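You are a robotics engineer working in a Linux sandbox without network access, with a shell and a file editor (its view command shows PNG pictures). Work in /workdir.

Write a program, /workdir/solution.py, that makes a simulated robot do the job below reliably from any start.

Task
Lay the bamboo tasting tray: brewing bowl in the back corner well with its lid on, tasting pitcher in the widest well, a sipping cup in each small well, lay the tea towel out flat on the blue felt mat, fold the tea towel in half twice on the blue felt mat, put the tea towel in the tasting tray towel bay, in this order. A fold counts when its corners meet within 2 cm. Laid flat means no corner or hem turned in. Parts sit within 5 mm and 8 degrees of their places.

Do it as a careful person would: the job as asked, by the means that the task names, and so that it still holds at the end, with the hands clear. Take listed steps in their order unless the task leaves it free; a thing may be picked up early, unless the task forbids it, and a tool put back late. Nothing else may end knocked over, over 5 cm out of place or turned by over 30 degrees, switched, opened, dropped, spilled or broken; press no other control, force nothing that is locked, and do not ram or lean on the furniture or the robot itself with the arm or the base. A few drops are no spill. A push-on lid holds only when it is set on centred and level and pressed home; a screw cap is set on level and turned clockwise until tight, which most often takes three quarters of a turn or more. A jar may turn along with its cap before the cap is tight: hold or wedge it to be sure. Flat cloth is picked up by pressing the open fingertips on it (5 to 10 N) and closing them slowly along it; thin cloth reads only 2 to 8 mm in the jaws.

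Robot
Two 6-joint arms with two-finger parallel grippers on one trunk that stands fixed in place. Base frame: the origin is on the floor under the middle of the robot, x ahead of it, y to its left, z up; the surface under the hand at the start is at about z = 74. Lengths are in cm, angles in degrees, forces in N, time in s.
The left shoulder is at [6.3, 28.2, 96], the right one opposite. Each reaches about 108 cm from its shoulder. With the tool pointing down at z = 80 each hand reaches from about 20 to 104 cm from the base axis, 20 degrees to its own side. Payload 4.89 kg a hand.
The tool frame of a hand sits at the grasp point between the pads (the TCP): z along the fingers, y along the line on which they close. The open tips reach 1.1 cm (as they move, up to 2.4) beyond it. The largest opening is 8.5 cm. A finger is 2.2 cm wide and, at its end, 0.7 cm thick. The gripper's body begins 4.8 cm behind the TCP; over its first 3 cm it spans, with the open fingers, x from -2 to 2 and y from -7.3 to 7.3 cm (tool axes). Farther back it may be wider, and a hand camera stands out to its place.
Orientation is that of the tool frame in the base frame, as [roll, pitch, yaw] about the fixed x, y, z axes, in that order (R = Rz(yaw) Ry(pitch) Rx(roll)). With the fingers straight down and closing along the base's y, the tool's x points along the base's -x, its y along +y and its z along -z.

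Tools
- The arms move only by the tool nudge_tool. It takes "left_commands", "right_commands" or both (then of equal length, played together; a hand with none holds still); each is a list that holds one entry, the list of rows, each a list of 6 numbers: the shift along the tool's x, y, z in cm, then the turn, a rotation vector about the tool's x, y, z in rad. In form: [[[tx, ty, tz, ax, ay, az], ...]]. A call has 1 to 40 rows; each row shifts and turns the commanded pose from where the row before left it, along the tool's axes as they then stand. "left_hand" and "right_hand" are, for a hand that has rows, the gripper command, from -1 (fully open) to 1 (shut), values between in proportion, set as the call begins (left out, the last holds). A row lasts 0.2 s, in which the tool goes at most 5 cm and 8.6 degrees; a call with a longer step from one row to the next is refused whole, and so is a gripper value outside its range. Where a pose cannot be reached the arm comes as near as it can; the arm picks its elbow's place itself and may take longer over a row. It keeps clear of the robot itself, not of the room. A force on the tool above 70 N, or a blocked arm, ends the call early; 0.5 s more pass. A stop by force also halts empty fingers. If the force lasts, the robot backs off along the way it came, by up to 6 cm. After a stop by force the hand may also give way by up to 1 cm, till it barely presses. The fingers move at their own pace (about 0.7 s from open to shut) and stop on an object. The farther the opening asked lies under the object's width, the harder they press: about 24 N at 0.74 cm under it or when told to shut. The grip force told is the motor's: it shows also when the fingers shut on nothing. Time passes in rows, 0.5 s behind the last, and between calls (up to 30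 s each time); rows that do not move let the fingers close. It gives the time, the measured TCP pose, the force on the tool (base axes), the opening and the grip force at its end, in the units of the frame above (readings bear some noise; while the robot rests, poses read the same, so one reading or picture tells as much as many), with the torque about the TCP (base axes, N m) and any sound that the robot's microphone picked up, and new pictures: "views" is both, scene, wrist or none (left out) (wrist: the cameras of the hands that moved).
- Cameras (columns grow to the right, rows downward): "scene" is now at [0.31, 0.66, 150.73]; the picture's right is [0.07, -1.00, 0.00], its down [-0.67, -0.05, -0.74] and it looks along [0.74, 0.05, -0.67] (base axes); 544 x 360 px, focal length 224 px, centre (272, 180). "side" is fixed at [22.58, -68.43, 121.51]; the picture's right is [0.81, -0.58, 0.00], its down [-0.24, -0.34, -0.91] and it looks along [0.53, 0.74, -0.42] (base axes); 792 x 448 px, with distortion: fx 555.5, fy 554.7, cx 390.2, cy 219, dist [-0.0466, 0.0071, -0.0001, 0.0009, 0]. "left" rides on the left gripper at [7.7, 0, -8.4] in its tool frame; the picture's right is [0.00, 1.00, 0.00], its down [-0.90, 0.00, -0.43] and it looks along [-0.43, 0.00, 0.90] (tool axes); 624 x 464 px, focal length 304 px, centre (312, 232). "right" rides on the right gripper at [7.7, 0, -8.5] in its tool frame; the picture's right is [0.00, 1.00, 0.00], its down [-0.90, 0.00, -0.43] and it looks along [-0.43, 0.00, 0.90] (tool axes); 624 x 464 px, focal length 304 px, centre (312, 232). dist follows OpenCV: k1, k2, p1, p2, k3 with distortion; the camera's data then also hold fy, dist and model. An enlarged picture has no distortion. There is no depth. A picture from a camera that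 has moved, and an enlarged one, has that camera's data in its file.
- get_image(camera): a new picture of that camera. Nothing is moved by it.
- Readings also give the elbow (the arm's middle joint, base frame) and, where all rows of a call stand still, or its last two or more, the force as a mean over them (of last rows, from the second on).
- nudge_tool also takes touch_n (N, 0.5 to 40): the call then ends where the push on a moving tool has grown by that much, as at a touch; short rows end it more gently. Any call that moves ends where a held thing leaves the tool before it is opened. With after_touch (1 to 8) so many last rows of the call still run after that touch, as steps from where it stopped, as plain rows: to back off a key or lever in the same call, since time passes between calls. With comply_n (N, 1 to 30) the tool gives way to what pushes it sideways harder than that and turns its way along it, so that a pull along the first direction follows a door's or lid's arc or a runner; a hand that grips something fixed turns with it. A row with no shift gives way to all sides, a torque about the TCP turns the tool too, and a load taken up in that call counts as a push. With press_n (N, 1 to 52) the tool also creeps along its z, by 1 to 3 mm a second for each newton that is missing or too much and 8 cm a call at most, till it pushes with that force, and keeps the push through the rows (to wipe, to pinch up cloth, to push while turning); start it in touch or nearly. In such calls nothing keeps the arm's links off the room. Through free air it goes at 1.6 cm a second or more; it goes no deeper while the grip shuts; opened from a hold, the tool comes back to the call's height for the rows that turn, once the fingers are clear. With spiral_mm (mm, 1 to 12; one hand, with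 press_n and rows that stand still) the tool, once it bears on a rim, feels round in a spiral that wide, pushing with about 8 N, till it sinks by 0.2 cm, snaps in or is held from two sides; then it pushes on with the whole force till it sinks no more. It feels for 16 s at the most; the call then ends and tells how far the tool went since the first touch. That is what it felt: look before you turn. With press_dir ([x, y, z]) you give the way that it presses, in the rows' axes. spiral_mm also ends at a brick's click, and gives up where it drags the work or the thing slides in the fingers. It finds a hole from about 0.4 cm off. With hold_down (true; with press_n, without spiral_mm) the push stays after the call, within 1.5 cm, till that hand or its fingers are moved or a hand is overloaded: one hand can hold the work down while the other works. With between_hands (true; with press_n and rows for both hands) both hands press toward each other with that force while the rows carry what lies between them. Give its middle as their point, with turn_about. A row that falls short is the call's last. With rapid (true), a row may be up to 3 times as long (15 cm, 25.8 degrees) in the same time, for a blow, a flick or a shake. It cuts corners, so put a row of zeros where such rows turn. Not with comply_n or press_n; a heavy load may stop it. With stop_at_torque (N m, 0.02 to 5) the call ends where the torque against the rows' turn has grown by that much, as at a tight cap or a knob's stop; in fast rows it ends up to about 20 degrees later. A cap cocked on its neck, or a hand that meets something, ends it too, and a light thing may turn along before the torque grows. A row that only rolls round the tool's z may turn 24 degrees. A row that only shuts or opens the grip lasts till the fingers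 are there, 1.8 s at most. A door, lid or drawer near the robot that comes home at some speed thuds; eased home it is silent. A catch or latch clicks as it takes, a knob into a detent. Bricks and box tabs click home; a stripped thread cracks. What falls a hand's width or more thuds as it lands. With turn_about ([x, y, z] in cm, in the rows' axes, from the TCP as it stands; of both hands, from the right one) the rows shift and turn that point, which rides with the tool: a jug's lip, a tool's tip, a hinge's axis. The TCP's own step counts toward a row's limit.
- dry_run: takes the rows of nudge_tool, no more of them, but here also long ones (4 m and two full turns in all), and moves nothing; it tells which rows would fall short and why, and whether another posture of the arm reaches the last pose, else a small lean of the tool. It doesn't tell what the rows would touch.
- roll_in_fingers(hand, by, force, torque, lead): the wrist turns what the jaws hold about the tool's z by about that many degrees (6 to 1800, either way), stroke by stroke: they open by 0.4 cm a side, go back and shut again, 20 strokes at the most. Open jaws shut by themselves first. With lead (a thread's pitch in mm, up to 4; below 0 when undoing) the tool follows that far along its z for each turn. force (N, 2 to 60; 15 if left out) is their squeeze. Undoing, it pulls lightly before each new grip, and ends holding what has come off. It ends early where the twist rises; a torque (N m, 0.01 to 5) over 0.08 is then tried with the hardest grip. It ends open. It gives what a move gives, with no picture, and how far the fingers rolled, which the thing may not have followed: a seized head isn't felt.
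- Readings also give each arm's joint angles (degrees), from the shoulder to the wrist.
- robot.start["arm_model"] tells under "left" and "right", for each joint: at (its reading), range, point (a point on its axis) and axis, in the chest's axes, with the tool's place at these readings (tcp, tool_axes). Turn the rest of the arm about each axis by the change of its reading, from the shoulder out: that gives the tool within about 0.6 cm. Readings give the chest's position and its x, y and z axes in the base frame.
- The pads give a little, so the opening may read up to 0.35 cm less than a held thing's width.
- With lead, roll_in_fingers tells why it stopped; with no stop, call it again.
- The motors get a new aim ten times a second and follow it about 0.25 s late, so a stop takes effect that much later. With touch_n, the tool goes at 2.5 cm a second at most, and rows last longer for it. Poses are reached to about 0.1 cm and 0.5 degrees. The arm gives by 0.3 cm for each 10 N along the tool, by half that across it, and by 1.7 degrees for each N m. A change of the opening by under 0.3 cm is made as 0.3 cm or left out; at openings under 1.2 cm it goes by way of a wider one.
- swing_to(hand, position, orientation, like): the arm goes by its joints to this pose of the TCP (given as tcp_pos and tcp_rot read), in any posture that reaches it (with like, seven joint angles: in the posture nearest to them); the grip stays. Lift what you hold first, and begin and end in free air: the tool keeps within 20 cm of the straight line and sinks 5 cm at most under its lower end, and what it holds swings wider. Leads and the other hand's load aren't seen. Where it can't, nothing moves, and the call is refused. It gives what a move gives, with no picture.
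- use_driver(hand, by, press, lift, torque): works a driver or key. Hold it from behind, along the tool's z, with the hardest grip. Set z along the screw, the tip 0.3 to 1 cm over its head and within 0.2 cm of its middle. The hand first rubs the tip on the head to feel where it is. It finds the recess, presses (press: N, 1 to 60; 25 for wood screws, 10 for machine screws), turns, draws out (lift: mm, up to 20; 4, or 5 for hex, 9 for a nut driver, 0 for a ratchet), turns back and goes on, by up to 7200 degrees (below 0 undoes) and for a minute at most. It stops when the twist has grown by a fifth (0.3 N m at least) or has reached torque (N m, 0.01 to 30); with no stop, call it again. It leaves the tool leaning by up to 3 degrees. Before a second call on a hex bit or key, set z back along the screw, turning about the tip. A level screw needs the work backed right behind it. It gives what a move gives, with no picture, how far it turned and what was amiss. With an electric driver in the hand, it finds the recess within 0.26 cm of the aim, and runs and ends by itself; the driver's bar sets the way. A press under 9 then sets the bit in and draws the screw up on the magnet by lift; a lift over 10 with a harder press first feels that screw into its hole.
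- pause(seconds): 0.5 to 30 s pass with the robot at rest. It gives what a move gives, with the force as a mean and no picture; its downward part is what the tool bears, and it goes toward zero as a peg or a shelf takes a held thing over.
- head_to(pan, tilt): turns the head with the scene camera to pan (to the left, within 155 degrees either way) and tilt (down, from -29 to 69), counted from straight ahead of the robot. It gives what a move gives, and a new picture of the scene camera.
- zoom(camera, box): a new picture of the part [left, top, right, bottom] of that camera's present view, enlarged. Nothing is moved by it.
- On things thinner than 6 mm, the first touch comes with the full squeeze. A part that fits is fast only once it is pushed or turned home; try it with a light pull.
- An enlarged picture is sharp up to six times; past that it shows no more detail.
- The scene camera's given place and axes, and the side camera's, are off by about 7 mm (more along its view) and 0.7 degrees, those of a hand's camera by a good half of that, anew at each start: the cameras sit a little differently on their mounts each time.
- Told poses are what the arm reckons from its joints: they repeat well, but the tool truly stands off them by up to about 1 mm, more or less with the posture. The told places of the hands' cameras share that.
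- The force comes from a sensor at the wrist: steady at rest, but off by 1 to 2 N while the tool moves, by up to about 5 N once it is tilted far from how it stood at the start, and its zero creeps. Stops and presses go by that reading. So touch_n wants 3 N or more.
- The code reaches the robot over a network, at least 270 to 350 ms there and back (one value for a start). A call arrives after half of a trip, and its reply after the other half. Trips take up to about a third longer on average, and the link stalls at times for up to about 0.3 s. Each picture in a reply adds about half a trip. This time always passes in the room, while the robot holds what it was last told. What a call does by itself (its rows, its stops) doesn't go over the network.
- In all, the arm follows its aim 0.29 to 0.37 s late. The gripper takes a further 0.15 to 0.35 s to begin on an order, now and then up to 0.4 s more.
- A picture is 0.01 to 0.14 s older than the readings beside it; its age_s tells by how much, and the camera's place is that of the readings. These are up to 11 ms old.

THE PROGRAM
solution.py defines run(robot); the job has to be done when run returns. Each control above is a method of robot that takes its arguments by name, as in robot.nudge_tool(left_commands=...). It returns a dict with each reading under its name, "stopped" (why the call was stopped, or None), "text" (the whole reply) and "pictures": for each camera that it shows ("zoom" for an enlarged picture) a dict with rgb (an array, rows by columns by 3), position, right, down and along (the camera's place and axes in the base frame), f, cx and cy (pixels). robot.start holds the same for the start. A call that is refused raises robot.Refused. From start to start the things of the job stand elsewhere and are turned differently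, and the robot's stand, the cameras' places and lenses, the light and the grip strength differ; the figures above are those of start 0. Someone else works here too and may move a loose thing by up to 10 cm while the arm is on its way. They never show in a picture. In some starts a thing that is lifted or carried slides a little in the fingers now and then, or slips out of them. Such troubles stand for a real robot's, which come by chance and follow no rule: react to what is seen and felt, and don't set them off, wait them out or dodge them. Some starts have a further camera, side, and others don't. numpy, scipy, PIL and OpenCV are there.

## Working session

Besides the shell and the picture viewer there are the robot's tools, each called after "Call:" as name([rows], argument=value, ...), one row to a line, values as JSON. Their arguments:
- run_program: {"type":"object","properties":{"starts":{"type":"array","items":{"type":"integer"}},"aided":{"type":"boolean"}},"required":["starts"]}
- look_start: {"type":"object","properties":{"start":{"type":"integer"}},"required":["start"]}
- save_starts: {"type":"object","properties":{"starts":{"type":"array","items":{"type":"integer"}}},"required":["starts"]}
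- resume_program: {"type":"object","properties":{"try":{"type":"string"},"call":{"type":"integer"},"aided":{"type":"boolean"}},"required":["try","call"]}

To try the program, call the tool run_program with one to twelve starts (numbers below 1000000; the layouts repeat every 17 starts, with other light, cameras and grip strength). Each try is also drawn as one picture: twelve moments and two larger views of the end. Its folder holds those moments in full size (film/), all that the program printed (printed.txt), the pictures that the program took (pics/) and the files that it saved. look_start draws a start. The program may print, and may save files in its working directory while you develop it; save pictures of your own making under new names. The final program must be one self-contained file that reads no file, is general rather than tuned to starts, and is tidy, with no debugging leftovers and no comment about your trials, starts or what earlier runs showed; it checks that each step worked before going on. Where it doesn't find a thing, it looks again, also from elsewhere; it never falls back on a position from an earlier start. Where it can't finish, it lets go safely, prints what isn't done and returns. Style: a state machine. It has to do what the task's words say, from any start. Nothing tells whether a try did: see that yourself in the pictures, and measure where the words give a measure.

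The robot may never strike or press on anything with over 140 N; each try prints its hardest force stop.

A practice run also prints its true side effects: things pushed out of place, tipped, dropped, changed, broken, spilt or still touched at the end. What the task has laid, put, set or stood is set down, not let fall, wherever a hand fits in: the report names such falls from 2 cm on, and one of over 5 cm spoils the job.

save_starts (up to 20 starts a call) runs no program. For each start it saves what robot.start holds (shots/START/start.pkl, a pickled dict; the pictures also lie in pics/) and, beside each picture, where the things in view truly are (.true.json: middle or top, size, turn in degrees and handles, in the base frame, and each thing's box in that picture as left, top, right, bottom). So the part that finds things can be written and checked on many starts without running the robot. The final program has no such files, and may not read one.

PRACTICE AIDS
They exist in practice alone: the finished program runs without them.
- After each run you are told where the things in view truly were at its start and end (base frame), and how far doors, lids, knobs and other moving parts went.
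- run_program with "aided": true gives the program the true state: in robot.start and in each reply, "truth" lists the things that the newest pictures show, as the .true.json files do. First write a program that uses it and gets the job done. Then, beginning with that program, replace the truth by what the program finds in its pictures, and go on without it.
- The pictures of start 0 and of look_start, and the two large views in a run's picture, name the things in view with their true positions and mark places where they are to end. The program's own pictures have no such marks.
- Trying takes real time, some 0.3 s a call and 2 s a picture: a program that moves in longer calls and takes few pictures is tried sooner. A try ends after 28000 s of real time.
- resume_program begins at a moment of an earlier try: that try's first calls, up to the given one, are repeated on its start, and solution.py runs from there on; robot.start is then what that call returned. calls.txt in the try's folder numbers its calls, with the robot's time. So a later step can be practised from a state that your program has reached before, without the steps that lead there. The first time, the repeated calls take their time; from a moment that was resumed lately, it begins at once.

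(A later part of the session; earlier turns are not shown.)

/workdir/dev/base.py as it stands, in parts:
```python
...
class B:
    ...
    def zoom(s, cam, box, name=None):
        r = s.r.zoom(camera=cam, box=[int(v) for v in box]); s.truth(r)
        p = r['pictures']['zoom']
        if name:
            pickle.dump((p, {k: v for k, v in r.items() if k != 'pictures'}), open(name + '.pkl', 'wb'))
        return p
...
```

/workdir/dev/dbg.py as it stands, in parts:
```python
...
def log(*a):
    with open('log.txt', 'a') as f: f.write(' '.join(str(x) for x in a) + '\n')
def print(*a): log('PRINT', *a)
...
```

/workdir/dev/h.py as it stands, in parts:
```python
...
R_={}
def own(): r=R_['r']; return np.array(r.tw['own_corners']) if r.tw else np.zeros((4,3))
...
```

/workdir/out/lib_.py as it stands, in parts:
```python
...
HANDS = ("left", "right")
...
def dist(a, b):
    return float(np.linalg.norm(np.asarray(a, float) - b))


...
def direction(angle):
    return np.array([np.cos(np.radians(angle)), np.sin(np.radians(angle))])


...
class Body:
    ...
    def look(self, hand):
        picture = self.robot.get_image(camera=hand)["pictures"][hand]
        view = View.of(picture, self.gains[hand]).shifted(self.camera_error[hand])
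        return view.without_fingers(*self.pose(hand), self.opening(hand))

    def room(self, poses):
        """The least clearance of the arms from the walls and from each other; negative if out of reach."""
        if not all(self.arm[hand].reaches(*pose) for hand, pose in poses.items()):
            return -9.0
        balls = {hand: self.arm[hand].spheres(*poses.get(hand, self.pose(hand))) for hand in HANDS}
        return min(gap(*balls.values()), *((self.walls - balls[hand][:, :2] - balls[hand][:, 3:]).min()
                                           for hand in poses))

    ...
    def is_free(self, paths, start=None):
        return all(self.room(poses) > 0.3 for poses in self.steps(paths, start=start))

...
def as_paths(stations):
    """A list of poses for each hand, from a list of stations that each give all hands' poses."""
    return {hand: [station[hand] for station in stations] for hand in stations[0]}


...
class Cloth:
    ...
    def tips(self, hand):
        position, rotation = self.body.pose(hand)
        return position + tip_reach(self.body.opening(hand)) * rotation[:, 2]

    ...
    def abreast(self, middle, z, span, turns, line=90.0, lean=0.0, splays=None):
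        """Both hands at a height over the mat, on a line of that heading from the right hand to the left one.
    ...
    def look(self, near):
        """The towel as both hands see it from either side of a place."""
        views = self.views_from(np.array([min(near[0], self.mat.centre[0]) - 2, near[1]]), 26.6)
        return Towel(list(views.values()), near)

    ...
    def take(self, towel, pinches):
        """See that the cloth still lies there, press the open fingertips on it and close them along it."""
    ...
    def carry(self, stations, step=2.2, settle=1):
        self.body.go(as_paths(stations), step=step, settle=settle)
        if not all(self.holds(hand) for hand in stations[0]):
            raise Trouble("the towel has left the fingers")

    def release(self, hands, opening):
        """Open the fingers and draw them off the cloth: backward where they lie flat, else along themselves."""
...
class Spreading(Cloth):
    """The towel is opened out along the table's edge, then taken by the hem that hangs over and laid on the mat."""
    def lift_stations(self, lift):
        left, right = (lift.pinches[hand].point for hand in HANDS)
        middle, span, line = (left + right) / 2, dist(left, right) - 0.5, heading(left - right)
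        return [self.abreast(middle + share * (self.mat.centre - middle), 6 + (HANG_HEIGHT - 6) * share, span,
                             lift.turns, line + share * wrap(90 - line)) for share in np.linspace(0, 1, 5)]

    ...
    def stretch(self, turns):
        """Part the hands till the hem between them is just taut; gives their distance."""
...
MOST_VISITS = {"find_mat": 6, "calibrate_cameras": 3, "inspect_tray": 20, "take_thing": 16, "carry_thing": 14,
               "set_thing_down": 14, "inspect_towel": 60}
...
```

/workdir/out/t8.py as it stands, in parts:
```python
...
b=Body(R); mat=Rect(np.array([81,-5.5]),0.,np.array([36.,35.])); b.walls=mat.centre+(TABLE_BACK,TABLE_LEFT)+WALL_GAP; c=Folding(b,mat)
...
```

```bash
cd /workdir && cat src/p7*.py src/p8*.py
```

```text
# ---------------------------------------------------------------- folding and stowing the towel

STRIP_OVERHANG, SQUARE_OVERHANG = 3.4, 4.5
PUSH_LEAN = -40.0
# Over the bay the left hand stands more upright, to keep clear of the tea things.
BAY_SPLAYS = {"left": 4, "right": 20}


def halved(size, axis):
    return size / np.where(np.arange(2) == axis, 2, 1)


class Folding(Spreading):
    """The two folds, and the way of the folded towel into the bay."""

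    def fold_flat(self, towel, length):
        """Lift the flat towel by its middle line till both halves hang, and draw it down to the left."""
        turns, (far_right, far_left, near_left, near_right) = dict.fromkeys(HANDS, 180), towel.quad
        half = length / 2 - 0.1
        ends = {"left": far_left + half * unit(near_left - far_left),
                "right": far_right + half * unit(near_right - far_right)}
        line = heading(ends["left"] - ends["right"])
        self.take(towel, {hand: self.pinch_on_rim(hand, towel, end, SIDE[hand] * direction(line), line + 180, 4.0, 1.6)
                          for hand, end in ends.items()})
        left, right = (self.tips(hand)[:2] for hand in HANDS)
        middle, span, line = (left + right) / 2, dist(left, right) - 0.2, heading(left - right)
        goal = self.mat.centre + (-2.5, 5.5)
        above = goal - (0, half + 3)
        self.carry([self.abreast(middle, 1.7, span, turns, line)]
                   + [self.abreast(middle + share * (above - middle), half + 0.5, span, turns,
                                   line + share * wrap(180 - line)) for share in np.linspace(0, 1, 5)])
        self.carry([self.abreast(goal - (0, short), z, span, turns, 180, lean)
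                    for short, z, lean in ((half - 1, half - 3, 0), (3.5, 3.5, 15), (0, 1.3, 15))], step=1.2)
        self.release(HANDS, 2.6)

    def slide_strip(self, towel, overhangs):
        """Take the once folded towel by its spine and slide it out over the edge."""
        _, far, near, _ = towel.quad
        along = unit(far - near)
        self.take(towel, {hand: self.pinch_on_rim(hand, towel, point, -outward(along), heading(along), 3.0, 0.6)
                          for hand, point in (("left", near + 1.9 * along), ("right", far - 1.9 * along))})
        by = np.array([np.mean(list(overhangs.values())) - STRIP_OVERHANG, 0.0, 0.0])
        start = {hand: raised(self.body.pose(hand), 0.4) for hand in HANDS}
        self.carry([start, {hand: (position + by, rotation) for hand, (position, rotation) in start.items()}], step=1.0)
        self.release(HANDS, 2.6)

    def push_square(self, towel, overhangs):
        """Push the twice folded towel out over the edge from behind; the fingers lean over it and keep it down."""
        ys = {hand: towel.centre[1] + 4.2 * SIDE[hand] for hand in HANDS}
        starts = {hand: towel.extent(y)[1] + 1.5 for hand, y in ys.items()}
        ends = {hand: max(starts[hand] - 1.3 + overhangs[hand] - SQUARE_OVERHANG, self.edge + 7.5) for hand in HANDS}

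        def behind(xs, back, z):
            poses = self.facing({hand: np.array([xs[hand] + back, ys[hand]]) for hand in HANDS}, 0.0, PUSH_LEAN)
            return {hand: raised(pose, MAT_Z + z - gripper_points(*pose, 0.0)[:, 2].min())
                    for hand, pose in poses.items()}

        self.body.travel_both(behind(starts, 1.6, 5.0), opening=0.0)
        self.body.go(as_paths([behind(starts, 1.6, 1.0)]), step=2.0)
        self.body.move(as_paths([behind(starts, 1.6, 0.08)]), step=0.4, touch_n=3)
        self.body.go(as_paths([behind(starts, 0.0, 0.1), behind(ends, 0.0, 0.1)]), step=0.6)
        self.body.go(as_paths([behind(ends, 2.0, 0.5), behind(ends, 2.0, 7.0)]), step=1.5)

    def fold_strip(self, towel, overhangs, lengths):
        """Hang the strip by one end, lay the other end down, go over it and bring the held end back onto it."""
        self.clamp(towel, overhangs, 2)
        corners = {hand: np.array([towel.extent(y)[1] - lengths[hand] - self.edge + 1.0,
                                   y + SIDE[hand] * CLAMP_MARGIN - self.tips(hand)[1]])
                   for hand, y in self.lanes(towel).items()}
        length = np.mean(list(lengths.values()))
        free = length + np.mean([corner[0] for corner in corners.values()])
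        half, span = free - length / 2, self.span()
        self.carry([self.held_at(*station) for station in ((2, 5, -70), (5, 15, -35), (8, free + 2.5, 0),
                                                           (6, free + 1.5, 0))], step=2.0)
        self.carry([self.held_at(*station) for station in ((9.5, free - 3, 0), (free + 1.5, 11, 8), (free + 4.5, 10, 8),
                                                           (free - 1, half - 0.5, -5))], step=1.5)
        laid = Towel([self.body.look(hand) for hand in HANDS], np.array([self.edge + 16, towel.centre[1]]))
        left, right = (point - corners[hand] - (0.4, 0) for hand, point in laid.near_corners().items())
        middle, line = (left + right) / 2, heading(left - right)
        self.carry([self.abreast(middle + short * direction(line - 90), z, span, FACING_TURNS, line, lean, FACING_SPLAYS)
                    for short, z, lean in ((0.45 * half, 0.72 * half, -25), (1.6, 4.2, -48), (0.1, 1.9, -62))],
                   step=1.2)
        self.release(HANDS, 1.5)

    def stow(self, towel, overhangs, length, bay):
        """Hang the folded towel by its open end over the bay's far side and draw it down into it."""
        self.clamp(towel, overhangs, 4)
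        free = length + 1.0 - np.mean(list(overhangs.values()))
        span, end = self.span(), length / 2 - free + 0.5

        def over_bay(x, z, lean):
            return self.abreast(bay.at(x, 0), z, span, FACING_TURNS, bay.yaw + 90, lean, BAY_SPLAYS)

        self.carry([self.held_at(2, 5, -70), self.held_at(6, free + 5, -15), over_bay(7, free + 5, -10),
                    over_bay(7, free + 2, -10)], step=2.0)
        self.carry([over_bay(6, free + 0.4, -15), over_bay(3, free - 2.5, -25), over_bay(end + 1.8, 4.5, -45),
                    over_bay(end, 2.5, -52)], step=1.2)
        self.release(HANDS, 1.5)

# ---------------------------------------------------------------- the job

STEPS = ("lay the tea things in the tray", "lay the towel out flat on the mat", "fold the towel in half",
         "fold it in half again", "put it in the bay")
TRAY_LAID, SPREAD, FOLDED_ONCE, FOLDED_TWICE, STOWED = range(1, 6)
MOST_VISITS = {"find_mat": 6, "calibrate_cameras": 3, "inspect_tray": 20, "take_thing": 16, "carry_thing": 14,
               "set_thing_down": 14, "inspect_towel": 60}


class Job:
    """A state machine: each state is a method that does one step, checks it and gives the next state."""

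    def __init__(self, robot):
        self.robot = robot
        self.body = Body(robot)
        self.mat = self.table = self.cloth = None
        self.visits = Counter()
        self.progress = 0
        self.fallback = self.find_mat
        self.bowl_offset = np.zeros(2)
        self.thing = self.grip = self.turn_by = self.target = None
        self.towel = self.towel_place = self.flat_size = self.lengths = self.overhangs = None

    def run(self):
        state = self.find_mat
        while state is not None:
            self.visits[state.__name__] += 1
            if self.visits[state.__name__] > MOST_VISITS.get(state.__name__, 12):
                break
            try:
                state = state()
            except (Trouble, self.robot.Refused) as trouble:
                print(f"{state.__name__}: {trouble}")
                self.let_go()
                state = self.find_towel if isinstance(trouble, Lost) else self.fallback
        self.let_go()
        print("Done." if self.progress == STOWED else "Not done: " + "; ".join(STEPS[self.progress:]))

    def let_go(self):
        """Set down whatever the hands hold, open them and lift them clear."""
        body = self.body
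        if self.progress >= TRAY_LAID:
            self.cloth.put_down()
        for hand in HANDS:
            if body.squeeze(hand) > 2 and body.opening(hand) > 1.2:
                body.shift([hand], (TABLE_Z + 2 - body.position(hand)[2]) * UP, step=0.3, touch_n=4)
                body.hold([hand], opening=min(body.opening(hand) + 1.8, MAX_OPENING))
            if body.position(hand)[2] < TABLE_Z + 14:
                body.shift([hand], (TABLE_Z + 15 - body.position(hand)[2]) * UP)
            if body.opening(hand) < MAX_OPENING - 0.3:
                body.hold([hand], opening=MAX_OPENING)

    def park(self, hand):
        place = self.mat.centre + (-17, 34 * SIDE[hand])
        self.body.travel(hand, (lifted(place, TABLE_Z + 28), tool_down()), opening=MAX_OPENING)

    def look_around(self, attempt):
        """A picture from the head, which turns elsewhere with each attempt."""
        picture = self.robot.head_to(pan=(-30, 0, 30)[attempt % 3], tilt=45)["pictures"]["scene"]
        return View.of(picture, self.body.gains["scene"])

    # ---- finding the work place

    def find_mat(self):
        """Find the mat with the head's camera, turning the head if it isn't in the picture."""
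        view = self.look_around(self.visits["find_mat"])
        view = replace(view, clear=(view.hsv[..., 0] > 211).astype(np.float32) + (view.hsv[..., 0] < 190))
        self.mat = rough_place([view], BLUE, MAT_Z, Rect(np.array([82.0, 0.0]), 0.0, np.array([70.0, 150.0])), 6.0)
        if self.mat is None:
            return self.find_mat
        return self.calibrate_cameras

    def calibrate_cameras(self):
        """Each hand looks at the mat from several sides, which shows how its camera is really mounted."""
        body = self.body
        for hand, other in (("right", "left"), ("left", "right")):
            self.park(other)
            body.camera_error[hand], views = np.zeros(6), []
            for x, y, z, yaw, lean in ((-4, 3, 29, 80, 0), (-11, 8, 26, 0, 0), (0, 0, 14, 0, 0),
                                       (-1, 3, 16, -90, -15), (-4, 3, 29, -90, 0)):
                place = lifted(self.mat.centre + (x, y * SIDE[hand]), TABLE_Z + z)
                body.travel(hand, (place, tool_down(yaw * SIDE[hand], lean)), opening=MAX_OPENING, settle=1)
                views.append(body.look(hand))
            result = calibrate(views, self.mat.centre)
            if result is None:
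                raise Trouble("the mat's outline is not clear")
            body.camera_error[hand], self.mat = result
        body.walls = self.mat.centre + (TABLE_BACK, TABLE_LEFT) + WALL_GAP
        self.table, self.cloth = Table(body, self.mat), Folding(body, self.mat)
        self.fallback = self.inspect_tray
        return self.inspect_tray

    # ---- the tea things

    def survey(self):
        """Look over the table's left part, and from further places if something is missing."""
        body, table, views = self.body, self.table, []
        area = Rect(self.mat.centre + (5, 25), 0.0, np.array([58.0, 80.0]))
        for places in (((-1, 8), (5, 24), (9, 41), (-5, 41)), ((-12, -5), (-8, 20), (10, 30), (-8, 48))):
            for place in sorted(places, key=lambda place: place[1], reverse=body.position("left")[1] > 22):
                body.travel("left", (lifted(self.mat.centre + place, TABLE_Z + 23), tool_down(-110, -25)), settle=1)
                views.append(body.look("left"))
            table.tray = find_tray(views, area, table.tray)
            if table.tray is None:
                continue
            table.things = find_things(views, area, table.tray, self.mat)
            lid = self.seated(LID, lifted(table.tray.at(*WELLS[0][1]), WELL_Z + LID_SEAT), 1.5)
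            if lid is not None:
                table.things = [thing for thing in table.things if thing.kind is not BOWL]
                table.things.append(Thing(BOWL, lifted(table.tray.at(*WELLS[0][1] + self.bowl_offset), WELL_Z)))
            if len(table.things) + (self.grip is not None) >= sum(kind.count for kind in KINDS):
                break
        if table.tray is None:
            raise Trouble("the tray is not to be seen")
        return views

    def seated(self, kind, goal, within=0.35):
        return next((thing for thing in self.table.things if thing.kind is kind
                     and dist(thing.foot[:2], goal[:2]) < within and abs(thing.foot[2] - goal[2]) < 0.5), None)

    def goal(self, kind, well):
        if kind is LID:
            return lifted(self.table.tray.at(*well + self.bowl_offset), WELL_Z + LID_SEAT)
        return lifted(self.table.tray.at(*well), WELL_Z)

    def inspect_tray(self):
        """See which things sit in their places, and choose the next one."""
        self.grip = None
        views, table, done = self.survey(), self.table, []
        for kind, well, _ in (WELLS[0], (LID, *WELLS[0][1:]), *WELLS[1:]):
            goal = self.goal(kind, well)
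            thing = self.seated(kind, goal)
            if thing is None:
                break
            done.append(thing)
            if kind is BOWL:
                self.bowl_offset = table.tray.local(thing.foot) - well
        else:
            self.progress, self.fallback = TRAY_LAID, self.inspect_towel
            return self.find_towel
        spare = [thing for thing in table.things if thing.kind is kind and not any(thing is d for d in done)]
        if not spare:
            raise Trouble(f"the {kind.name} is not to be seen")
        self.thing, self.target = min(spare, key=lambda thing: dist(thing.foot, goal)), goal
        self.turn_by = wrap(table.tray.yaw - spout_heading(views, self.thing)) if kind is PITCHER else None
        return self.take_thing

    def ignored(self):
        """The things that the held one may come close to."""
        return [self.thing] + [thing for thing in self.table.things if thing.kind is BOWL and self.thing.kind is LID
                               and thing.foot[2] > TABLE_Z + 1]

    def take_thing(self):
        """Come down on the thing, looking again on the way, and grip it."""
        body, table, thing = self.body, self.table, self.thing
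        kind = thing.kind
        grip = table.plan_grip(thing, self.target, self.ignored(), self.turn_by)
        if grip is None:
            self.target, self.turn_by = table.free_spot(thing), None
            grip = table.plan_grip(thing, self.target, self.ignored(), None)
        if grip is None:
            raise Trouble(f"no way to take the {kind.name}")
        body.travel("left", raised(grip.pose(thing.foot), HOVER), opening=MAX_OPENING, settle=1)
        for height in (kind.bite + 1.5, 0.0):
            view = body.look("left")
            seen = locate([view], kind, thing.foot, 1.0)
            if seen.score < LEAST_SCORE or dist(seen.foot, thing.foot) > 0.7 or self.neighbour_moved(view):
                self.let_go()
                return self.inspect_tray
            thing.foot = seen.foot
            if height:
                body.go({"left": [raised(grip.pose(thing.foot), height)]}, step=2.5, opening=grip.opening, settle=1)
        if body.move({"left": [grip.pose(thing.foot)]}, step=0.3, touch_n=5):
            if body.position("left")[2] > grip.pose(thing.foot)[0][2] + 0.4:
                raise Trouble(f"the fingers met something beside the {kind.name}")
            body.shift(["left"], 0.12 * UP)
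        body.hold(["left"], opening=max(kind.grip_width - 1.2, 0.0))
        if abs(body.opening("left") - kind.grip_width) > 0.55 or body.squeeze("left") < 5:
            body.hold(["left"], opening=grip.opening)
            raise Trouble(f"the {kind.name} is not in the fingers")
        self.grip = grip
        return self.carry_thing

    def neighbour_moved(self, view):
        """Whether a thing that this picture should show is gone from its place."""
        for thing in self.table.things:
            if (thing is not self.thing and thing.foot[2] < TABLE_Z + 1 and dist(thing.foot, self.thing.foot) < 18
                    and view.sample(view.clear, thing.rim[None]).min() > 0.9
                    and locate([view], thing.kind, thing.foot, 0.8).score < 0.7 * LEAST_SCORE):
                return True
        return False

    def carry_thing(self):
        """Lift the thing and carry it low to its place; it goes back if it slides or the tray has moved."""
        body, table, grip, thing = self.body, self.table, self.grip, self.thing
        foot = body.position("left") - grip.pose(np.zeros(3))[0]
        cost, release = table.best_release(grip, self.target, self.ignored(), self.turn_by)
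        if cost == np.inf:
            raise Trouble(f"no room to set the {thing.kind.name} down")
        path = table.carry_path(grip, foot, release, self.target, self.ignored())
        gripped = body.look("left")
        body.go({"left": path[:1]}, step=1.2, settle=2)
        if sameness(gripped, body.look("left"), thing) < LEAST_SAMENESS:
            print(f"The {thing.kind.name} has slid in the fingers.")
            self.target = foot
            return self.set_thing_down
        body.go({"left": path[1:]}, step=2.5, settle=1)
        if body.opening("left") < thing.kind.grip_width - 0.8:
            raise Trouble(f"the {thing.kind.name} has left the fingers")
        held = Thing(thing.kind, body.position("left") - release.pose(np.zeros(3))[0])
        view = body.look("left").without(np.vstack([held.rim, lifted(held.rim, held.foot[2])]))
        if table.tray.outside(self.target) < 0 and fit_tray([view], table.tray, 0.45)[1] < 0.2:
            print("The tray is no longer where it was.")
            body.go({"left": path[-2::-1]}, step=2.5)
            self.target = foot
        else:
            self.grip = release
        return self.set_thing_down

    def set_thing_down(self):
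        """Lower the thing till it touches; if it meets the edge of its seat, feel round for the lowest spot."""
        body = self.body
        position, rotation = self.grip.pose(self.target)

        def height_at(offset, rise):
            for stop, rise in ((0.7, rise), (-1.3, 0.0)):
                z = body.position("left")[2] + rise
                body.go({"left": [raised(body.pose("left"), rise), (lifted(position[:2] + offset, z), rotation)]},
                        step=0.5)
                if body.shift(["left"], (position[2] + stop - z) * UP, step=0.13, touch_n=3.5):
                    break
            return body.position("left")[2] - position[2]

        offsets = [np.zeros(2), *(0.35 * direction(np.arange(0, 360, 60)).T)]
        heights = [height_at(offsets[0], 0.0)]
        if self.table.tray.outside(self.target) < 0:
            while heights[-1] > max(0.27, heights[0] - 0.25) and len(heights) < len(offsets):
                heights.append(height_at(offsets[len(heights)], 0.9))
            if heights[-1] > max(0.27, heights[0] - 0.25):
                height_at(offsets[0], 0.9)
        body.hold(["left"], opening=self.grip.opening)
        body.shift(["left"], (HOVER - 2) * UP, step=2.0)
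        body.hold(["left"], opening=MAX_OPENING)
        return self.inspect_tray

    # ---- the towel

    def find_towel(self):
        """With the hands out of the way, the head's camera shows roughly where the towel lies."""
        for hand in HANDS:
            self.park(hand)
        patch = Patch(self.mat.centre, (32.0, 60.0), 0.4)
        blot, _ = red_blot(patch, [self.look_around(self.visits["find_towel"])], CLOTH_Z, self.mat.centre)
        self.towel_place = patch.points[blot].mean(0)
        return self.inspect_towel

    def inspect_towel(self):
        """Look at the towel, and choose the next step by its shape and its place."""
        cloth = self.cloth
        towel = self.towel = cloth.look(self.towel_place)
        looked_at, self.towel_place = self.towel_place, towel.centre
        if not towel.whole and dist(looked_at, towel.centre) > 3:
            return self.inspect_towel
        on_mat = self.mat.outside(towel.outline).max() < 1.0
        if towel.is_flat() and on_mat:
            self.progress, self.flat_size = SPREAD, np.sort(TOWEL_SIZE)[np.argsort(towel.box.size)]
            return self.fold_once
        if on_mat:
            self.lengths = {hand: np.ptp(towel.extent(y)) for hand, y in cloth.lanes(towel).items()}
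        if self.progress >= SPREAD:
            strip = halved(self.flat_size, 0)[::-1]
            square = halved(strip, 0)
            if towel.is_folded(strip) and (on_mat or self.progress >= FOLDED_ONCE):
                self.progress = FOLDED_ONCE
                return self.fold_again if self.hangs_over(LEAST_OVERHANG) else self.slide_strip
            if towel.is_folded(square) and self.progress >= (FOLDED_ONCE if on_mat else FOLDED_TWICE):
                self.progress = FOLDED_TWICE
                if bay_of(self.table.tray).outside(towel.outline).max() < 0.3:
                    self.progress = STOWED
                    return None
                return self.stow_square if self.hangs_over(SQUARE_OVERHANG - 1.0) else self.push_square
        self.progress = TRAY_LAID
        return self.lay_flat if self.hangs_over(LEAST_OVERHANG) else self.open_out

    def hangs_over(self, least):
        """Whether the towel stands out over the table's edge far enough for both hands."""
        self.overhangs = self.cloth.overhangs(self.towel)
        return min(self.overhangs.values()) > least

    def open_out(self):
        lift = self.cloth.plan_lift(self.towel)
        if lift is None:
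            raise Trouble("no way to take the towel")
        self.towel_place = self.mat.centre - (10, 5)
        self.cloth.open_out(self.towel, lift)
        return self.inspect_towel

    def lay_flat(self):
        self.cloth.lay_flat(self.towel, self.overhangs)
        self.towel_place = self.mat.centre
        return self.inspect_towel

    def fold_once(self):
        self.towel_place = self.mat.centre
        self.cloth.fold_flat(self.towel, self.flat_size[0])
        return self.inspect_towel

    def slide_strip(self):
        self.towel_place = np.array([self.cloth.edge + 4, self.towel.centre[1]])
        self.cloth.slide_strip(self.towel, self.overhangs)
        return self.inspect_towel

    def fold_again(self):
        self.cloth.fold_strip(self.towel, self.overhangs, self.lengths)
        self.towel_place = np.array([self.cloth.edge + 14, self.towel.centre[1]])
        return self.inspect_towel

    def push_square(self):
        self.towel_place = np.array([self.cloth.edge + 2, self.towel.centre[1]])
        self.cloth.push_square(self.towel, self.overhangs)
        return self.inspect_towel

    def stow_square(self):
        bay = bay_of(self.table.tray)
        self.cloth.stow(self.towel, self.overhangs, np.mean(list(self.lengths.values())), bay)
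        self.towel_place = bay.centre
        return self.inspect_towel


def run(robot):
    Job(robot).run()
```

```bash
cd /workdir && cat dev/h.py; echo ------; cat dev/x.py; echo ------; cat out/t11.py; echo -----; cat out/t8.py; echo ----; cat tools/exp.sh tools/s.py tools/g.sh; echo; sed -n '/^class Spreading/,$p' dev/src_030/p6*.py
```

```text
# ---- harness
import traceback
R_={}
def own(): r=R_['r']; return np.array(r.tw['own_corners']) if r.tw else np.zeros((4,3))
def gaps():
    O=own(); return {f'{a}{b}':round(dist(O[a],O[b]),1) for a,b in combinations(range(4),2) if dist(O[a],O[b])<9}
_ti=Towel.__init__
def _ti2(s,views,near,z=CLOTH_Z): s.views=views; _ti(s,views,near,z)
Towel.__init__=_ti2
def snap(t,name,marks=()):
    r=R_['r']; P=Patch(t.centre,(20,22),0.1); ims=[P.seen(v,v.rgb,MAT_Z) for v in t.views]; cl=[P.seen(v,v.clear,MAT_Z)[...,None] for v in t.views]
    im=np.clip(255*sum(i*k for i,k in zip(ims,cl))/np.maximum(sum(cl),1e-3),0,255).astype(np.uint8)[::-1,::-1,::-1].copy()
    def px(p): q=(np.asarray(p)[:2]-P.low)/P.step; return int(im.shape[1]-1-q[1]),int(im.shape[0]-1-q[0])
    for p in own(): cv2.circle(im,px(p),4,(0,255,255),1)
    for p in t.outline[::3]: im[min(max(px(p)[1],0),im.shape[0]-1),min(max(px(p)[0],0),im.shape[1]-1)]=255
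    if r.tw: cv2.putText(im,'%d%% z%.1f g%.1f'%(100*r.tw['lies_open'],r.tw['top_z'],max(gaps().values(),default=0)),(5,im.shape[0]-8),0,.7,(0,255,255),2)
    cv2.imwrite('v_%03d_%s.png'%(r.n,name),im)
    pickle.dump(dict(views=[(np.clip(v.rgb*128,0,255).astype(np.uint8),v.position,v.axes,v.focal,v.centre,np.packbits(v.clear>.5)) for v in t.views],near=t.patch.points.mean((0,1)),tw=r.tw),open('d_%03d_%s.pkl'%(r.n,name),'wb'))
    log('LOOK',r.n,name,'area %.0f'%t.area,t.box.centre,round(t.box.yaw,1),t.box.size,'fill %.2f'%(t.area/t.box.size.prod()),t.whole,'max',max(gaps().values(),default=0),r.tw and r.tw['lies_open'],r.tw and r.tw['top_z'],gaps(),own().tolist())
def jaw(h,name):
    r=R_['r']; p=r.zoom(camera=h,box=[192,150,432,330])['pictures']['zoom']; cv2.imwrite('j_%03d_%s_%s.png'%(r.n,name,h[0]),p['rgb'][...,::-1])
def wrapm(cls,name,after):
    f=getattr(cls,name)
    def g(s,*a,**k):
        out=f(s,*a,**k); after(s,out,*a); return out
    g.__name__=name; setattr(cls,name,g)
def _clamped(s,out,t,ov,n):
    b=own().tolist(); jaw('right','clamp'); log('CLAMP',[s.body.opening(h) for h in HANDS],np.round(list(ov.values()),2),'HELD',own().tolist(),s.tips('left'),s.tips('right'))
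wrapm(Cloth,'clamp',_clamped)
def _over(s,out,t):
    if max(out.values())>0:
        j=R_['j']; L=j.lengths or dict(left=0,right=0)
        log('OVER',np.round(list(out.values()),2),'top',np.round([s.edge-t.extent(y)[0] for y in s.lanes(t).values()],2),'far',np.round([s.edge+L[h]-t.extent(y)[1] for h,y in s.lanes(t).items()],2),'true',[(round(58.5-p[0],1),round(p[2]-74,1),round(p[1])) for p in own().tolist() if p[0]<59.5])
        log('NOTE','o%.1f,%.1f'%tuple(out.values()))
wrapm(Cloth,'overhangs',_over)
wrapm(Spreading,'stretch',lambda s,o,t: log('SPAN',o,t))
wrapm(Cloth,'take',lambda s,o,t,P: log('TOOK',[(s.body.opening(h),s.body.squeeze(h)) for h in P]))
def _insp(s,out):
    snap(s.towel,getattr(out,'__name__','end'))
wrapm(Job,'inspect_towel',_insp)
SKIP_TRAY=False
class Dev(Job):
    def inspect_tray(self):
        if not SKIP_TRAY: return super().inspect_tray()
        self.survey(); self.progress,self.fallback=TRAY_LAID,self.inspect_towel; return self.find_towel
def run(robot):
    r=R_['r']=Spy(robot); R_['v']=which(robot)
    try: j=R_['j']=Dev(r); variant(R_['v'],j); j.run(); log('END',j.progress,dict(j.visits),r.last.get('time_s'))
    except Exception: log('CRASH',traceback.format_exc()[-900:])
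def variant(v,j): pass
------
SKIP_TRAY=True
MOST_VISITS.update(open_out=1,lay_flat=0,fold_once=0)
def lays(s,span,T):
    def side(line,cen,prof,splay=(0,0)):
        back,al=direction(line-90),direction(line); sp=dict(zip(HANDS,splay))
        return [s.abreast(s.mat.centre+cen+f*back+l*al,z,span,T,line,splays=sp) for f,z,l in prof]
    return dict(A=side(90,(0,0),((22,31,0),(22,29,0),(17,23,0),(-10.5,5,0),(-14.2,1.4,0))),
           B=side(90,(-1,0),((15,31,0),(12,24,0),(-10.5,5,0),(-14.2,1.4,0))),
           D=side(0,(0,0),((20,31,0),(16,23,0),(-10.5,5,0),(-14.2,1.4,0)),(0,10)),
           E=side(0,(0,0),((20,31,-6),(16,23,-5.5),(-10.5,5,0),(-14.2,1.4,0)),(0,10)),
           F=side(0,(0,0),((20,31,-6),(8,24,-5),(-10.5,8,0),(-14.2,1.4,0)),(0,10)))
def variant(v,j):
    Spreading.draw_stations=lambda s,lift,span: [] if lift.turns=={'left':180,'right':0} else [s.abreast(s.mat.centre+(90,0),5,20,lift.turns)]
    def open_out(s,towel,lift):
        s.take(towel,lift.pinches); s.carry(s.lift_stations(lift),step=2.5); span=s.stretch(lift.turns); T=lift.turns
        r=R_['r']; V=lays(s,span,T)
        if v<4:
            r.head_to(pan=-4,tilt=38); p=r.zoom(camera='scene',box=[200,110,344,250])['pictures']['zoom']; cv2.imwrite('j_hang.png',p['rgb'][...,::-1])
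        s.body.look('right'); log('HANG',own().tolist(),s.tips('left'),s.tips('right'))
        names='ABDEF'; order=[names[(v+k*(1+v//5%4))%5] for k in range(5)]
        for k,n in enumerate(order):
            st=V[n]; line=90 if n in 'AB' else 0
            hub=[s.abreast(s.mat.centre,31,span,T,45,splays=dict(left=0,right=5))]
            try: s.carry((hub if k or line==0 else [])+st)
            except Trouble as e: log('NOTE',n,'TROUBLE',e); continue
            s.body.look('right'); O=own()
            log('LAID',n,O.tolist(),r.tw['lies_open'],r.tw['top_z'])
            log('NOTE','%s%.0f/%.0f'%(n,dist(O[0],O[1]),100*r.tw['lies_open']))
            if k<4: s.carry([st[-2],s.abreast(s.mat.centre-4*direction(line-90),31,span,T,line,splays=dict(left=0,right=10*(line==0)))],step=2.8)
        s.release(HANDS,5.5); j.towel_place=s.mat.centre
    Spreading.open_out=open_out
------
from t8 import *
src=open('/workdir/dev/x.py').read(); exec(src[src.index('def lays'):src.index('def variant')])
s=c;T={'left':180,'right':0}
for span in (18.5,20):
    V=lays(s,span,T); V['H']=[s.abreast(s.mat.centre,31,span,T,45,splays=dict(left=0,right=5)),s.abreast(s.mat.centre-4*direction(-90),31,span,T,0,splays=dict(left=0,right=10))]
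    for k,st in V.items(): print(span,k,[round(b.room(p),1) for p in st],[[round(np.degrees(np.arccos(-p[h][1][2,2]))) for p in st] for h in HANDS])
-----
import sys,glob,pickle,numpy as np,time
sys.path.insert(0,'/workdir/dev'); sys.path.insert(0,'/workdir/out'); import data
from t9 import load,L
globals().update({k:v for k,v in vars(L).items() if not k.startswith('__')})
np.set_printoptions(precision=1,suppress=True,linewidth=200)
class R: start=pickle.load(open('/workdir/shots/0/start.pkl','rb'))
b=Body(R); mat=Rect(np.array([81,-5.5]),0.,np.array([36.,35.])); b.walls=mat.centre+(TABLE_BACK,TABLE_LEFT)+WALL_GAP; c=Folding(b,mat)
if __name__=='__main__':
  for near in HANDS:
   for T in ({'left':180,'right':0},{'left':360,'right':0},{'left':180,'right':180},{'left':360,'right':180}):
    for span in (12,15,18,21.5,26,29):
      lf=Lift(None,T,near); print(near,T,span,[round(b.room(p),1) for p in c.draw_stations(lf,span)])
  vs,near,tw=load('/workdir/runs/030_start4/d_180_spread_towel.pkl'); t=Towel(vs,near); t0=time.time(); lf=c.plan_lift(t); print(time.time()-t0,lf and (lf.turns,lf.near,[p.point for p in lf.pinches.values()]))
  for y in (-12,-5,0): print(b.room(c.abreast(np.array([42.5,y]),22,22,FACING_TURNS,lean=-25)))
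----
#!/bin/bash
# exp.sh file... : all src, plus helpers and the experiment
cd /workdir; cat src/p*.py dev/dbg.py "$@" > solution.py; python3 -m py_compile solution.py && date
#!/usr/bin/env python3
"""one line per start: states with area/gap"""
import sys,re,glob
run=sys.argv[1]
for d in sorted(glob.glob(f'/workdir/runs/{run}_start*'),key=lambda d:int(d.split('start')[1])):
    out=[]
    try: L=open(d+'/log.txt').read().split('\n')
    except OSError: L=['PRINT '+l for l in open(d+'/printed.txt').read().split('\n') if l]
    for l in L:
        l=l.replace('np.float64','')
        m=re.match(r'LOOK \d+ (\w+) area (\d+) \[.*?\] \S+ \[\s*([\d.]+)\s+([\d.]+)\s*\] fill (\S+) (\w+) max (\S+) (\S+) (\S+)',l)
        if m:
            st,a,sx,sy,fill,wh,g,op,tz=m.groups()
            if int(a) in range(270,292) and not out[1:]: continue
            out.append(f"{st[:6]}({a} z{tz[1:]})" if int(a)>500 else f"{st[:6]}({float(sx):.1f}x{float(sy):.1f} {fill[1:]} g{g})")
        elif l.startswith('VARIANT'): out.append('V'+l[8:])
        elif l.startswith('PRINT'): out.append('<'+l[6:70]+'>')
        elif l.startswith('CLAMP'): out.append('c'+l[6:l.index(']')+1].replace(' ',''))
        elif l.startswith('CRASH'): out.append('CRASH')
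        elif l.startswith('NOTE'): out.append(l[5:])
    print(d.split('start')[1]+':',' '.join(out))
#!/bin/bash
# g.sh RUN pattern [width]
cd /workdir; for d in $(ls -d runs/$1_start* | sort -t t -k3 -n); do echo "== $d"; grep -E "$2" $d/log.txt | sed -E 's/array//g; s/np.float64//g; s/  +/ /g' | cut -c1-${3:-230}; done
```

```bash
cd /workdir && ls dev/src_030 && sed -n '/spreading the towel/,$p' dev/src_030/p6*.py; cat dev/dbg.py; ls runs | tail -15
```

```text
p0_geometry.py
p1_robot.py
p2_mat.py
p3_tray.py
p4_serve.py
p5_towel.py
p6_cloth.py
p7_fold.py
p8_job.py


# ---- development helpers
import pickle, time, builtins, re
_T0 = time.time()
def log(*a):
    with open('log.txt', 'a') as f: f.write(' '.join(str(x) for x in a) + '\n')
def print(*a): log('PRINT', *a)
np.set_printoptions(precision=2, suppress=True, linewidth=200)
class Spy:
    def __init__(s, robot):
        s._r = robot; s.start = robot.start; s.Refused = robot.Refused; s.n = 0; s.truth = {}; s.tw = None; s.seen = {}; s._note(robot.start)
    def _note(s, r):
        for t in r.get('truth') or []:
            s.truth[t['name']] = t
            if 'centre' in t and t['name'] != 'tea towel':
                old = s.seen.setdefault(t['name'], [])
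                key = [*t['centre'], t.get('tilt', 0) / 10]
                if s.n and old and 'shirt' not in t['name'] and min(np.linalg.norm(np.array(o) - key) for o in old) > 0.25: log('      MOVED', t['name'], t['centre'], t['yaw'], t.get('tilt'))
                old.append(key)
            if t['name'] == 'tea towel':
                if s.tw is None or t['own_corners'] != s.tw['own_corners']: log('      tw', t['own_corners'], t['top_z'], t['lies_open'])
                s.tw = t
    def __getattr__(s, name):
        f = getattr(s._r, name)
        def g(**k):
            r = f(**k); s.n += 1; s.last = r
            if name == 'nudge_tool':
                hs = [h for h in ('left', 'right') if h + '_commands' in k]
                o = {a: b for a, b in k.items() if a in ('press_n', 'touch_n', 'spiral_mm')}
                log(f"  [{s.n} t={r['time_s']} {time.time()-_T0:.0f}s n={len(k[hs[0]+'_commands'][0])} {o or ''}]", *[f"{h[0]} {r[h+'_tcp_pos']} F{r[h+'_ft_force']} w={r[h+'_grip_width']} g={r[h+'_finger_force']}" for h in hs], (r['stopped'] or '')[:90])
                for l in r['text'].split('\n'):
                    if l.split(':')[0] not in r and not l.startswith('stopped'): log('      >', l[:200])
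            elif name == 'dry_run': log(f"  [{s.n} dry]", r['text'][:200])
            elif name != 'get_image': log(f"  [{s.n} {name}]")
            else: log(f"  [{s.n} pic {k['camera']}]")
            s._note(r)
            return r
        return g
def which(robot):
    return int(np.argmin(np.linalg.norm(np.array([[70.15, 30.19, 101.57], [63.51, 34.08, 103.96], [52.51, 30.75, 98.34], [56.02, 32.42, 102.75], [63.52, 26.09, 102.34], [67.89, 40.35, 104.45], [52.42, 29.17, 98.96], [69.75, 31.92, 101.77], [66.79, 31.86, 104.71], [67.82, 31.49, 98.75], [56.86, 23.07, 106.98], [53.35, 32.15, 99.97], [59.67, 20.04, 105.21], [66.89, 32.83, 103.63], [65.36, 34.39, 104.49], [56.09, 25.23, 99.61], [64.35, 37.31, 106.19]]) - robot.start['left_tcp_pos'], axis=1)))
030_start7
030_start8
030_start9
031_start0
031_start1
031_start10
031_start11
031_start2
031_start3
031_start4
031_start5
031_start6
031_start7
031_start8
031_start9
```

```bash
cd /workdir && cat > out/t11.py <<'E'
from t8 import *
s=c;T={'left':180,'right':0}
def side(span,line,cen,prof,splay=(0,0)):
    back,al=direction(line-90),direction(line); sp=dict(zip(HANDS,splay))
    return [s.abreast(s.mat.centre+cen+f*back+l*al,z,span,T,line,splays=sp) for f,z,l in prof]
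for span in (18.5,20,26):
  for k,st in dict(D=side(span,0,(0,0),((16,31,0),(15,24,0),(-10.5,5,0),(-14.2,1.4,0)),(0,10)),
    D2=side(span,0,(0,0),((20,31,-3),(16,23,-1),(-10.5,5,0),(-14.2,1.4,0)),(0,10)),
    E=side(span,0,(0,0),((20,31,-6),(16,23,-5.5),(-10.5,5,0),(-14.2,1.4,0)),(0,10)),
    H=side(span,0,(0,0),((-4,31,0),(-4,31,-4),(-4,31,-8),(-8,24,-2)),(0,10)),
    H2=side(span,0,(0,0),((-4,31,0),(-4,31,-4),(-4,31,-8),(-8,24,-2)),(0,18))).items():
    print(span,k,[round(b.room(p),1) for p in st],[[round(np.degrees(np.arccos(-p[h][1][2,2]))) for p in st] for h in HANDS])
E
cd out && python3 t11.py
```

```text
18.5 D [3.8, 4.0, 1.9, 3.1] [[48, 42, 4, 0], [10, 10, 10, 10]]
18.5 D2 [-9.0, 4.3, 1.9, 3.1] [[0, 40, 4, 0], [10, 10, 10, 10]]
18.5 E [5.3, 4.7, 1.9, 3.1] [[42, 32, 4, 0], [10, 10, 10, 10]]
18.5 H [0.0, 0.4, 1.5, 0.6] [[22, 16, 10, 10], [10, 10, 10, 10]]
18.5 H2 [1.3, 2.3, 4.0, 3.2] [[22, 16, 10, 10], [18, 18, 18, 18]]
20 D [-9.0, 3.7, 3.3, 3.8] [[0, 44, 4, 2], [10, 10, 10, 10]]
20 D2 [-9.0, 4.1, 3.3, 3.8] [[0, 42, 4, 2], [10, 10, 10, 10]]
20 E [5.2, 5.2, 3.3, 3.8] [[44, 32, 4, 2], [10, 10, 10, 10]]
20 H [0.6, 1.0, 2.7, 1.3] [[24, 18, 10, 12], [10, 10, 10, 10]]
20 H2 [1.8, 3.0, 5.2, 3.8] [[24, 18, 10, 12], [18, 18, 18, 18]]
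26 D [-9.0, -9.0, 6.6, 7.1] [[0, 0, 10, 8], [10, 10, 10, 10]]
26 D2 [-9.0, -9.0, 6.6, 7.1] [[0, 0, 10, 8], [10, 10, 10, 10]]
26 E [-9.0, 6.2, 6.6, 7.1] [[0, 38, 10, 8], [10, 10, 10, 10]]
26 H [3.0, 4.4, 5.9, 4.5] [[30, 22, 16, 18], [10, 10, 10, 10]]
26 H2 [4.5, 6.4, 8.4, 6.8] [[30, 22, 16, 18], [18, 18, 18, 18]]
```

```bash
cd /workdir && cat > dev/x.py <<'E'
SKIP_TRAY=True
MOST_VISITS.update(open_out=1,lay_flat=0,fold_once=0)
def lays(s,span,T):
    def side(line,cen,prof,splay=(0,0),tw=0):
        back,al=direction(line-90),direction(line); sp=dict(zip(HANDS,splay))
        return [s.abreast(s.mat.centre+cen+f*back+l*al,z,span,dict(T,right=T['right']+tw*(z>3)),line,splays=sp) for f,z,l in prof]
    A=((22,31,0),(22,29,0),(17,23,0),(-10.5,5,0),(-14.2,1.4,0))
    return dict(A=side(90,(0,0),A),P=side(90,(0,0),A,tw=30),M=side(90,(0,0),A,tw=-30),
           B=side(90,(-1,0),((15,31,0),(12,24,0),(-10.5,5,0),(-14.2,1.4,0))),
           E=side(0,(0,0),((20,31,-6),(16,23,-5.5),(-10.5,5,0),(-14.2,1.4,0)),(0,10)))
def variant(v,j):
    Spreading.draw_stations=lambda s,lift,span: [] if lift.turns=={'left':180,'right':0} else [s.abreast(s.mat.centre+(90,0),5,20,lift.turns)]
    def open_out(s,towel,lift):
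        s.take(towel,lift.pinches); s.carry(s.lift_stations(lift),step=2.5); span=s.stretch(lift.turns); T=lift.turns
        r=R_['r']; V=lays(s,span,T)
        def shot(n):
            if v<3:
                r.head_to(pan=-4,tilt=38); p=r.zoom(camera='scene',box=[200,110,344,250])['pictures']['zoom']; cv2.imwrite('j_%s.png'%n,p['rgb'][...,::-1])
        shot('hang')
        s.body.look('right'); log('HANG',own().tolist(),s.tips('left'),s.tips('right'))
        names='APMBE'; order=[names[(v+k*(1+v//5%4))%5] for k in range(5)]
        for k,n in enumerate(order):
            st=V[n]; line=0 if n=='E' else 90
            hub=[s.abreast(s.mat.centre-(4,0),31,span,T,45,splays=dict(left=0,right=10))]
            try:
                s.carry((hub if line==0 or k and order[k-1]=='E' else [])+st[:1],settle=4)
                s.body.look('right'); log('HUNG',n,own().tolist(),s.tips('left'),s.tips('right'))
                s.carry(st[1:])
            except Trouble as e: log('NOTE',n,'TROUBLE',e); continue
            s.body.look('right'); O=own()
            log('LAID',n,O.tolist(),r.tw['lies_open'],r.tw['top_z'])
            log('NOTE','%s%.0f/%.0f'%(n,dist(O[0],O[1]),100*r.tw['lies_open']))
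            if k<4: s.carry([st[-2],s.abreast(s.mat.centre-4*direction(line-90)-(line==0)*np.array([6,0]),31,span,T,line,splays=dict(left=0,right=14*(line==0)))],step=2.8)
        s.release(HANDS,5.5); j.towel_place=s.mat.centre
    Spreading.open_out=open_out
E
cat > out/t11.py <<'E'
from t8 import *
src=open('/workdir/dev/x.py').read(); exec(src[src.index('def lays'):src.index('def variant')])
s=c;T={'left':180,'right':0}
for span in (18.5,20.5):
    V=lays(s,span,T); V['H']=[s.abreast(s.mat.centre-(4,0),31,span,T,45,splays=dict(left=0,right=10)),s.abreast(s.mat.centre-4*direction(-90)-(6,0),31,span,T,0,splays=dict(left=0,right=14))]
    for k,st in V.items(): print(span,k,[round(b.room(p),1) for p in st],[[round(np.degrees(np.arccos(-p[h][1][2,2]))) for p in st] for h in HANDS])
    print(b.is_free(as_paths([V['H'][1],V['H'][0],V['A'][0]]),start=V['E'][-2]),b.is_free(as_paths([V['H'][0]]+V['E']),start=s.abreast(s.mat.centre-(4,0),31,span,T)))
E
cd out && python3 t11.py; cd ..; tools/exp.sh dev/h.py dev/x.py
```

```text
18.5 A [np.float64(10.6), np.float64(10.3), np.float64(13.1), 9.9, 9.9] [[46, 44, 28, 0, 0], [36, 34, 20, 0, 0]]
18.5 P [np.float64(11.2), np.float64(10.9), 13.6, 9.9, 9.9] [[46, 44, 28, 0, 0], [36, 34, 20, 0, 0]]
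18.5 M [np.float64(11.0), np.float64(10.7), 13.2, 9.9, 9.9] [[46, 44, 28, 0, 0], [36, 34, 20, 0, 0]]
18.5 B [13.8, 12.0, 9.9, 9.9] [[28, 16, 0, 0], [20, 8, 0, 0]]
18.5 E [5.3, 4.7, 1.9, 3.1] [[42, 32, 4, 0], [10, 10, 10, 10]]
18.5 H [11.7, 2.2] [[10, 12], [10, 14]]
True True
20.5 A [np.float64(10.7), np.float64(10.3), np.float64(12.8), 11.9, 11.9] [[44, 42, 26, 0, 0], [36, 34, 18, 0, 0]]
20.5 P [np.float64(11.3), np.float64(10.9), np.float64(13.4), 11.9, 11.9] [[44, 42, 26, 0, 0], [36, 34, 18, 0, 0]]
20.5 M [np.float64(11.0), np.float64(10.7), np.float64(13.3), 11.9, 11.9] [[44, 42, 26, 0, 0], [36, 34, 18, 0, 0]]
20.5 B [15.4, 14.0, 11.9, 11.9] [[26, 16, 0, 0], [18, 8, 0, 0]]
20.5 E [5.2, 5.4, 3.0, 4.2] [[44, 34, 6, 2], [10, 10, 10, 10]]
20.5 H [13.6, 3.2] [[10, 14], [10, 14]]
True True
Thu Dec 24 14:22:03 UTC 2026
```

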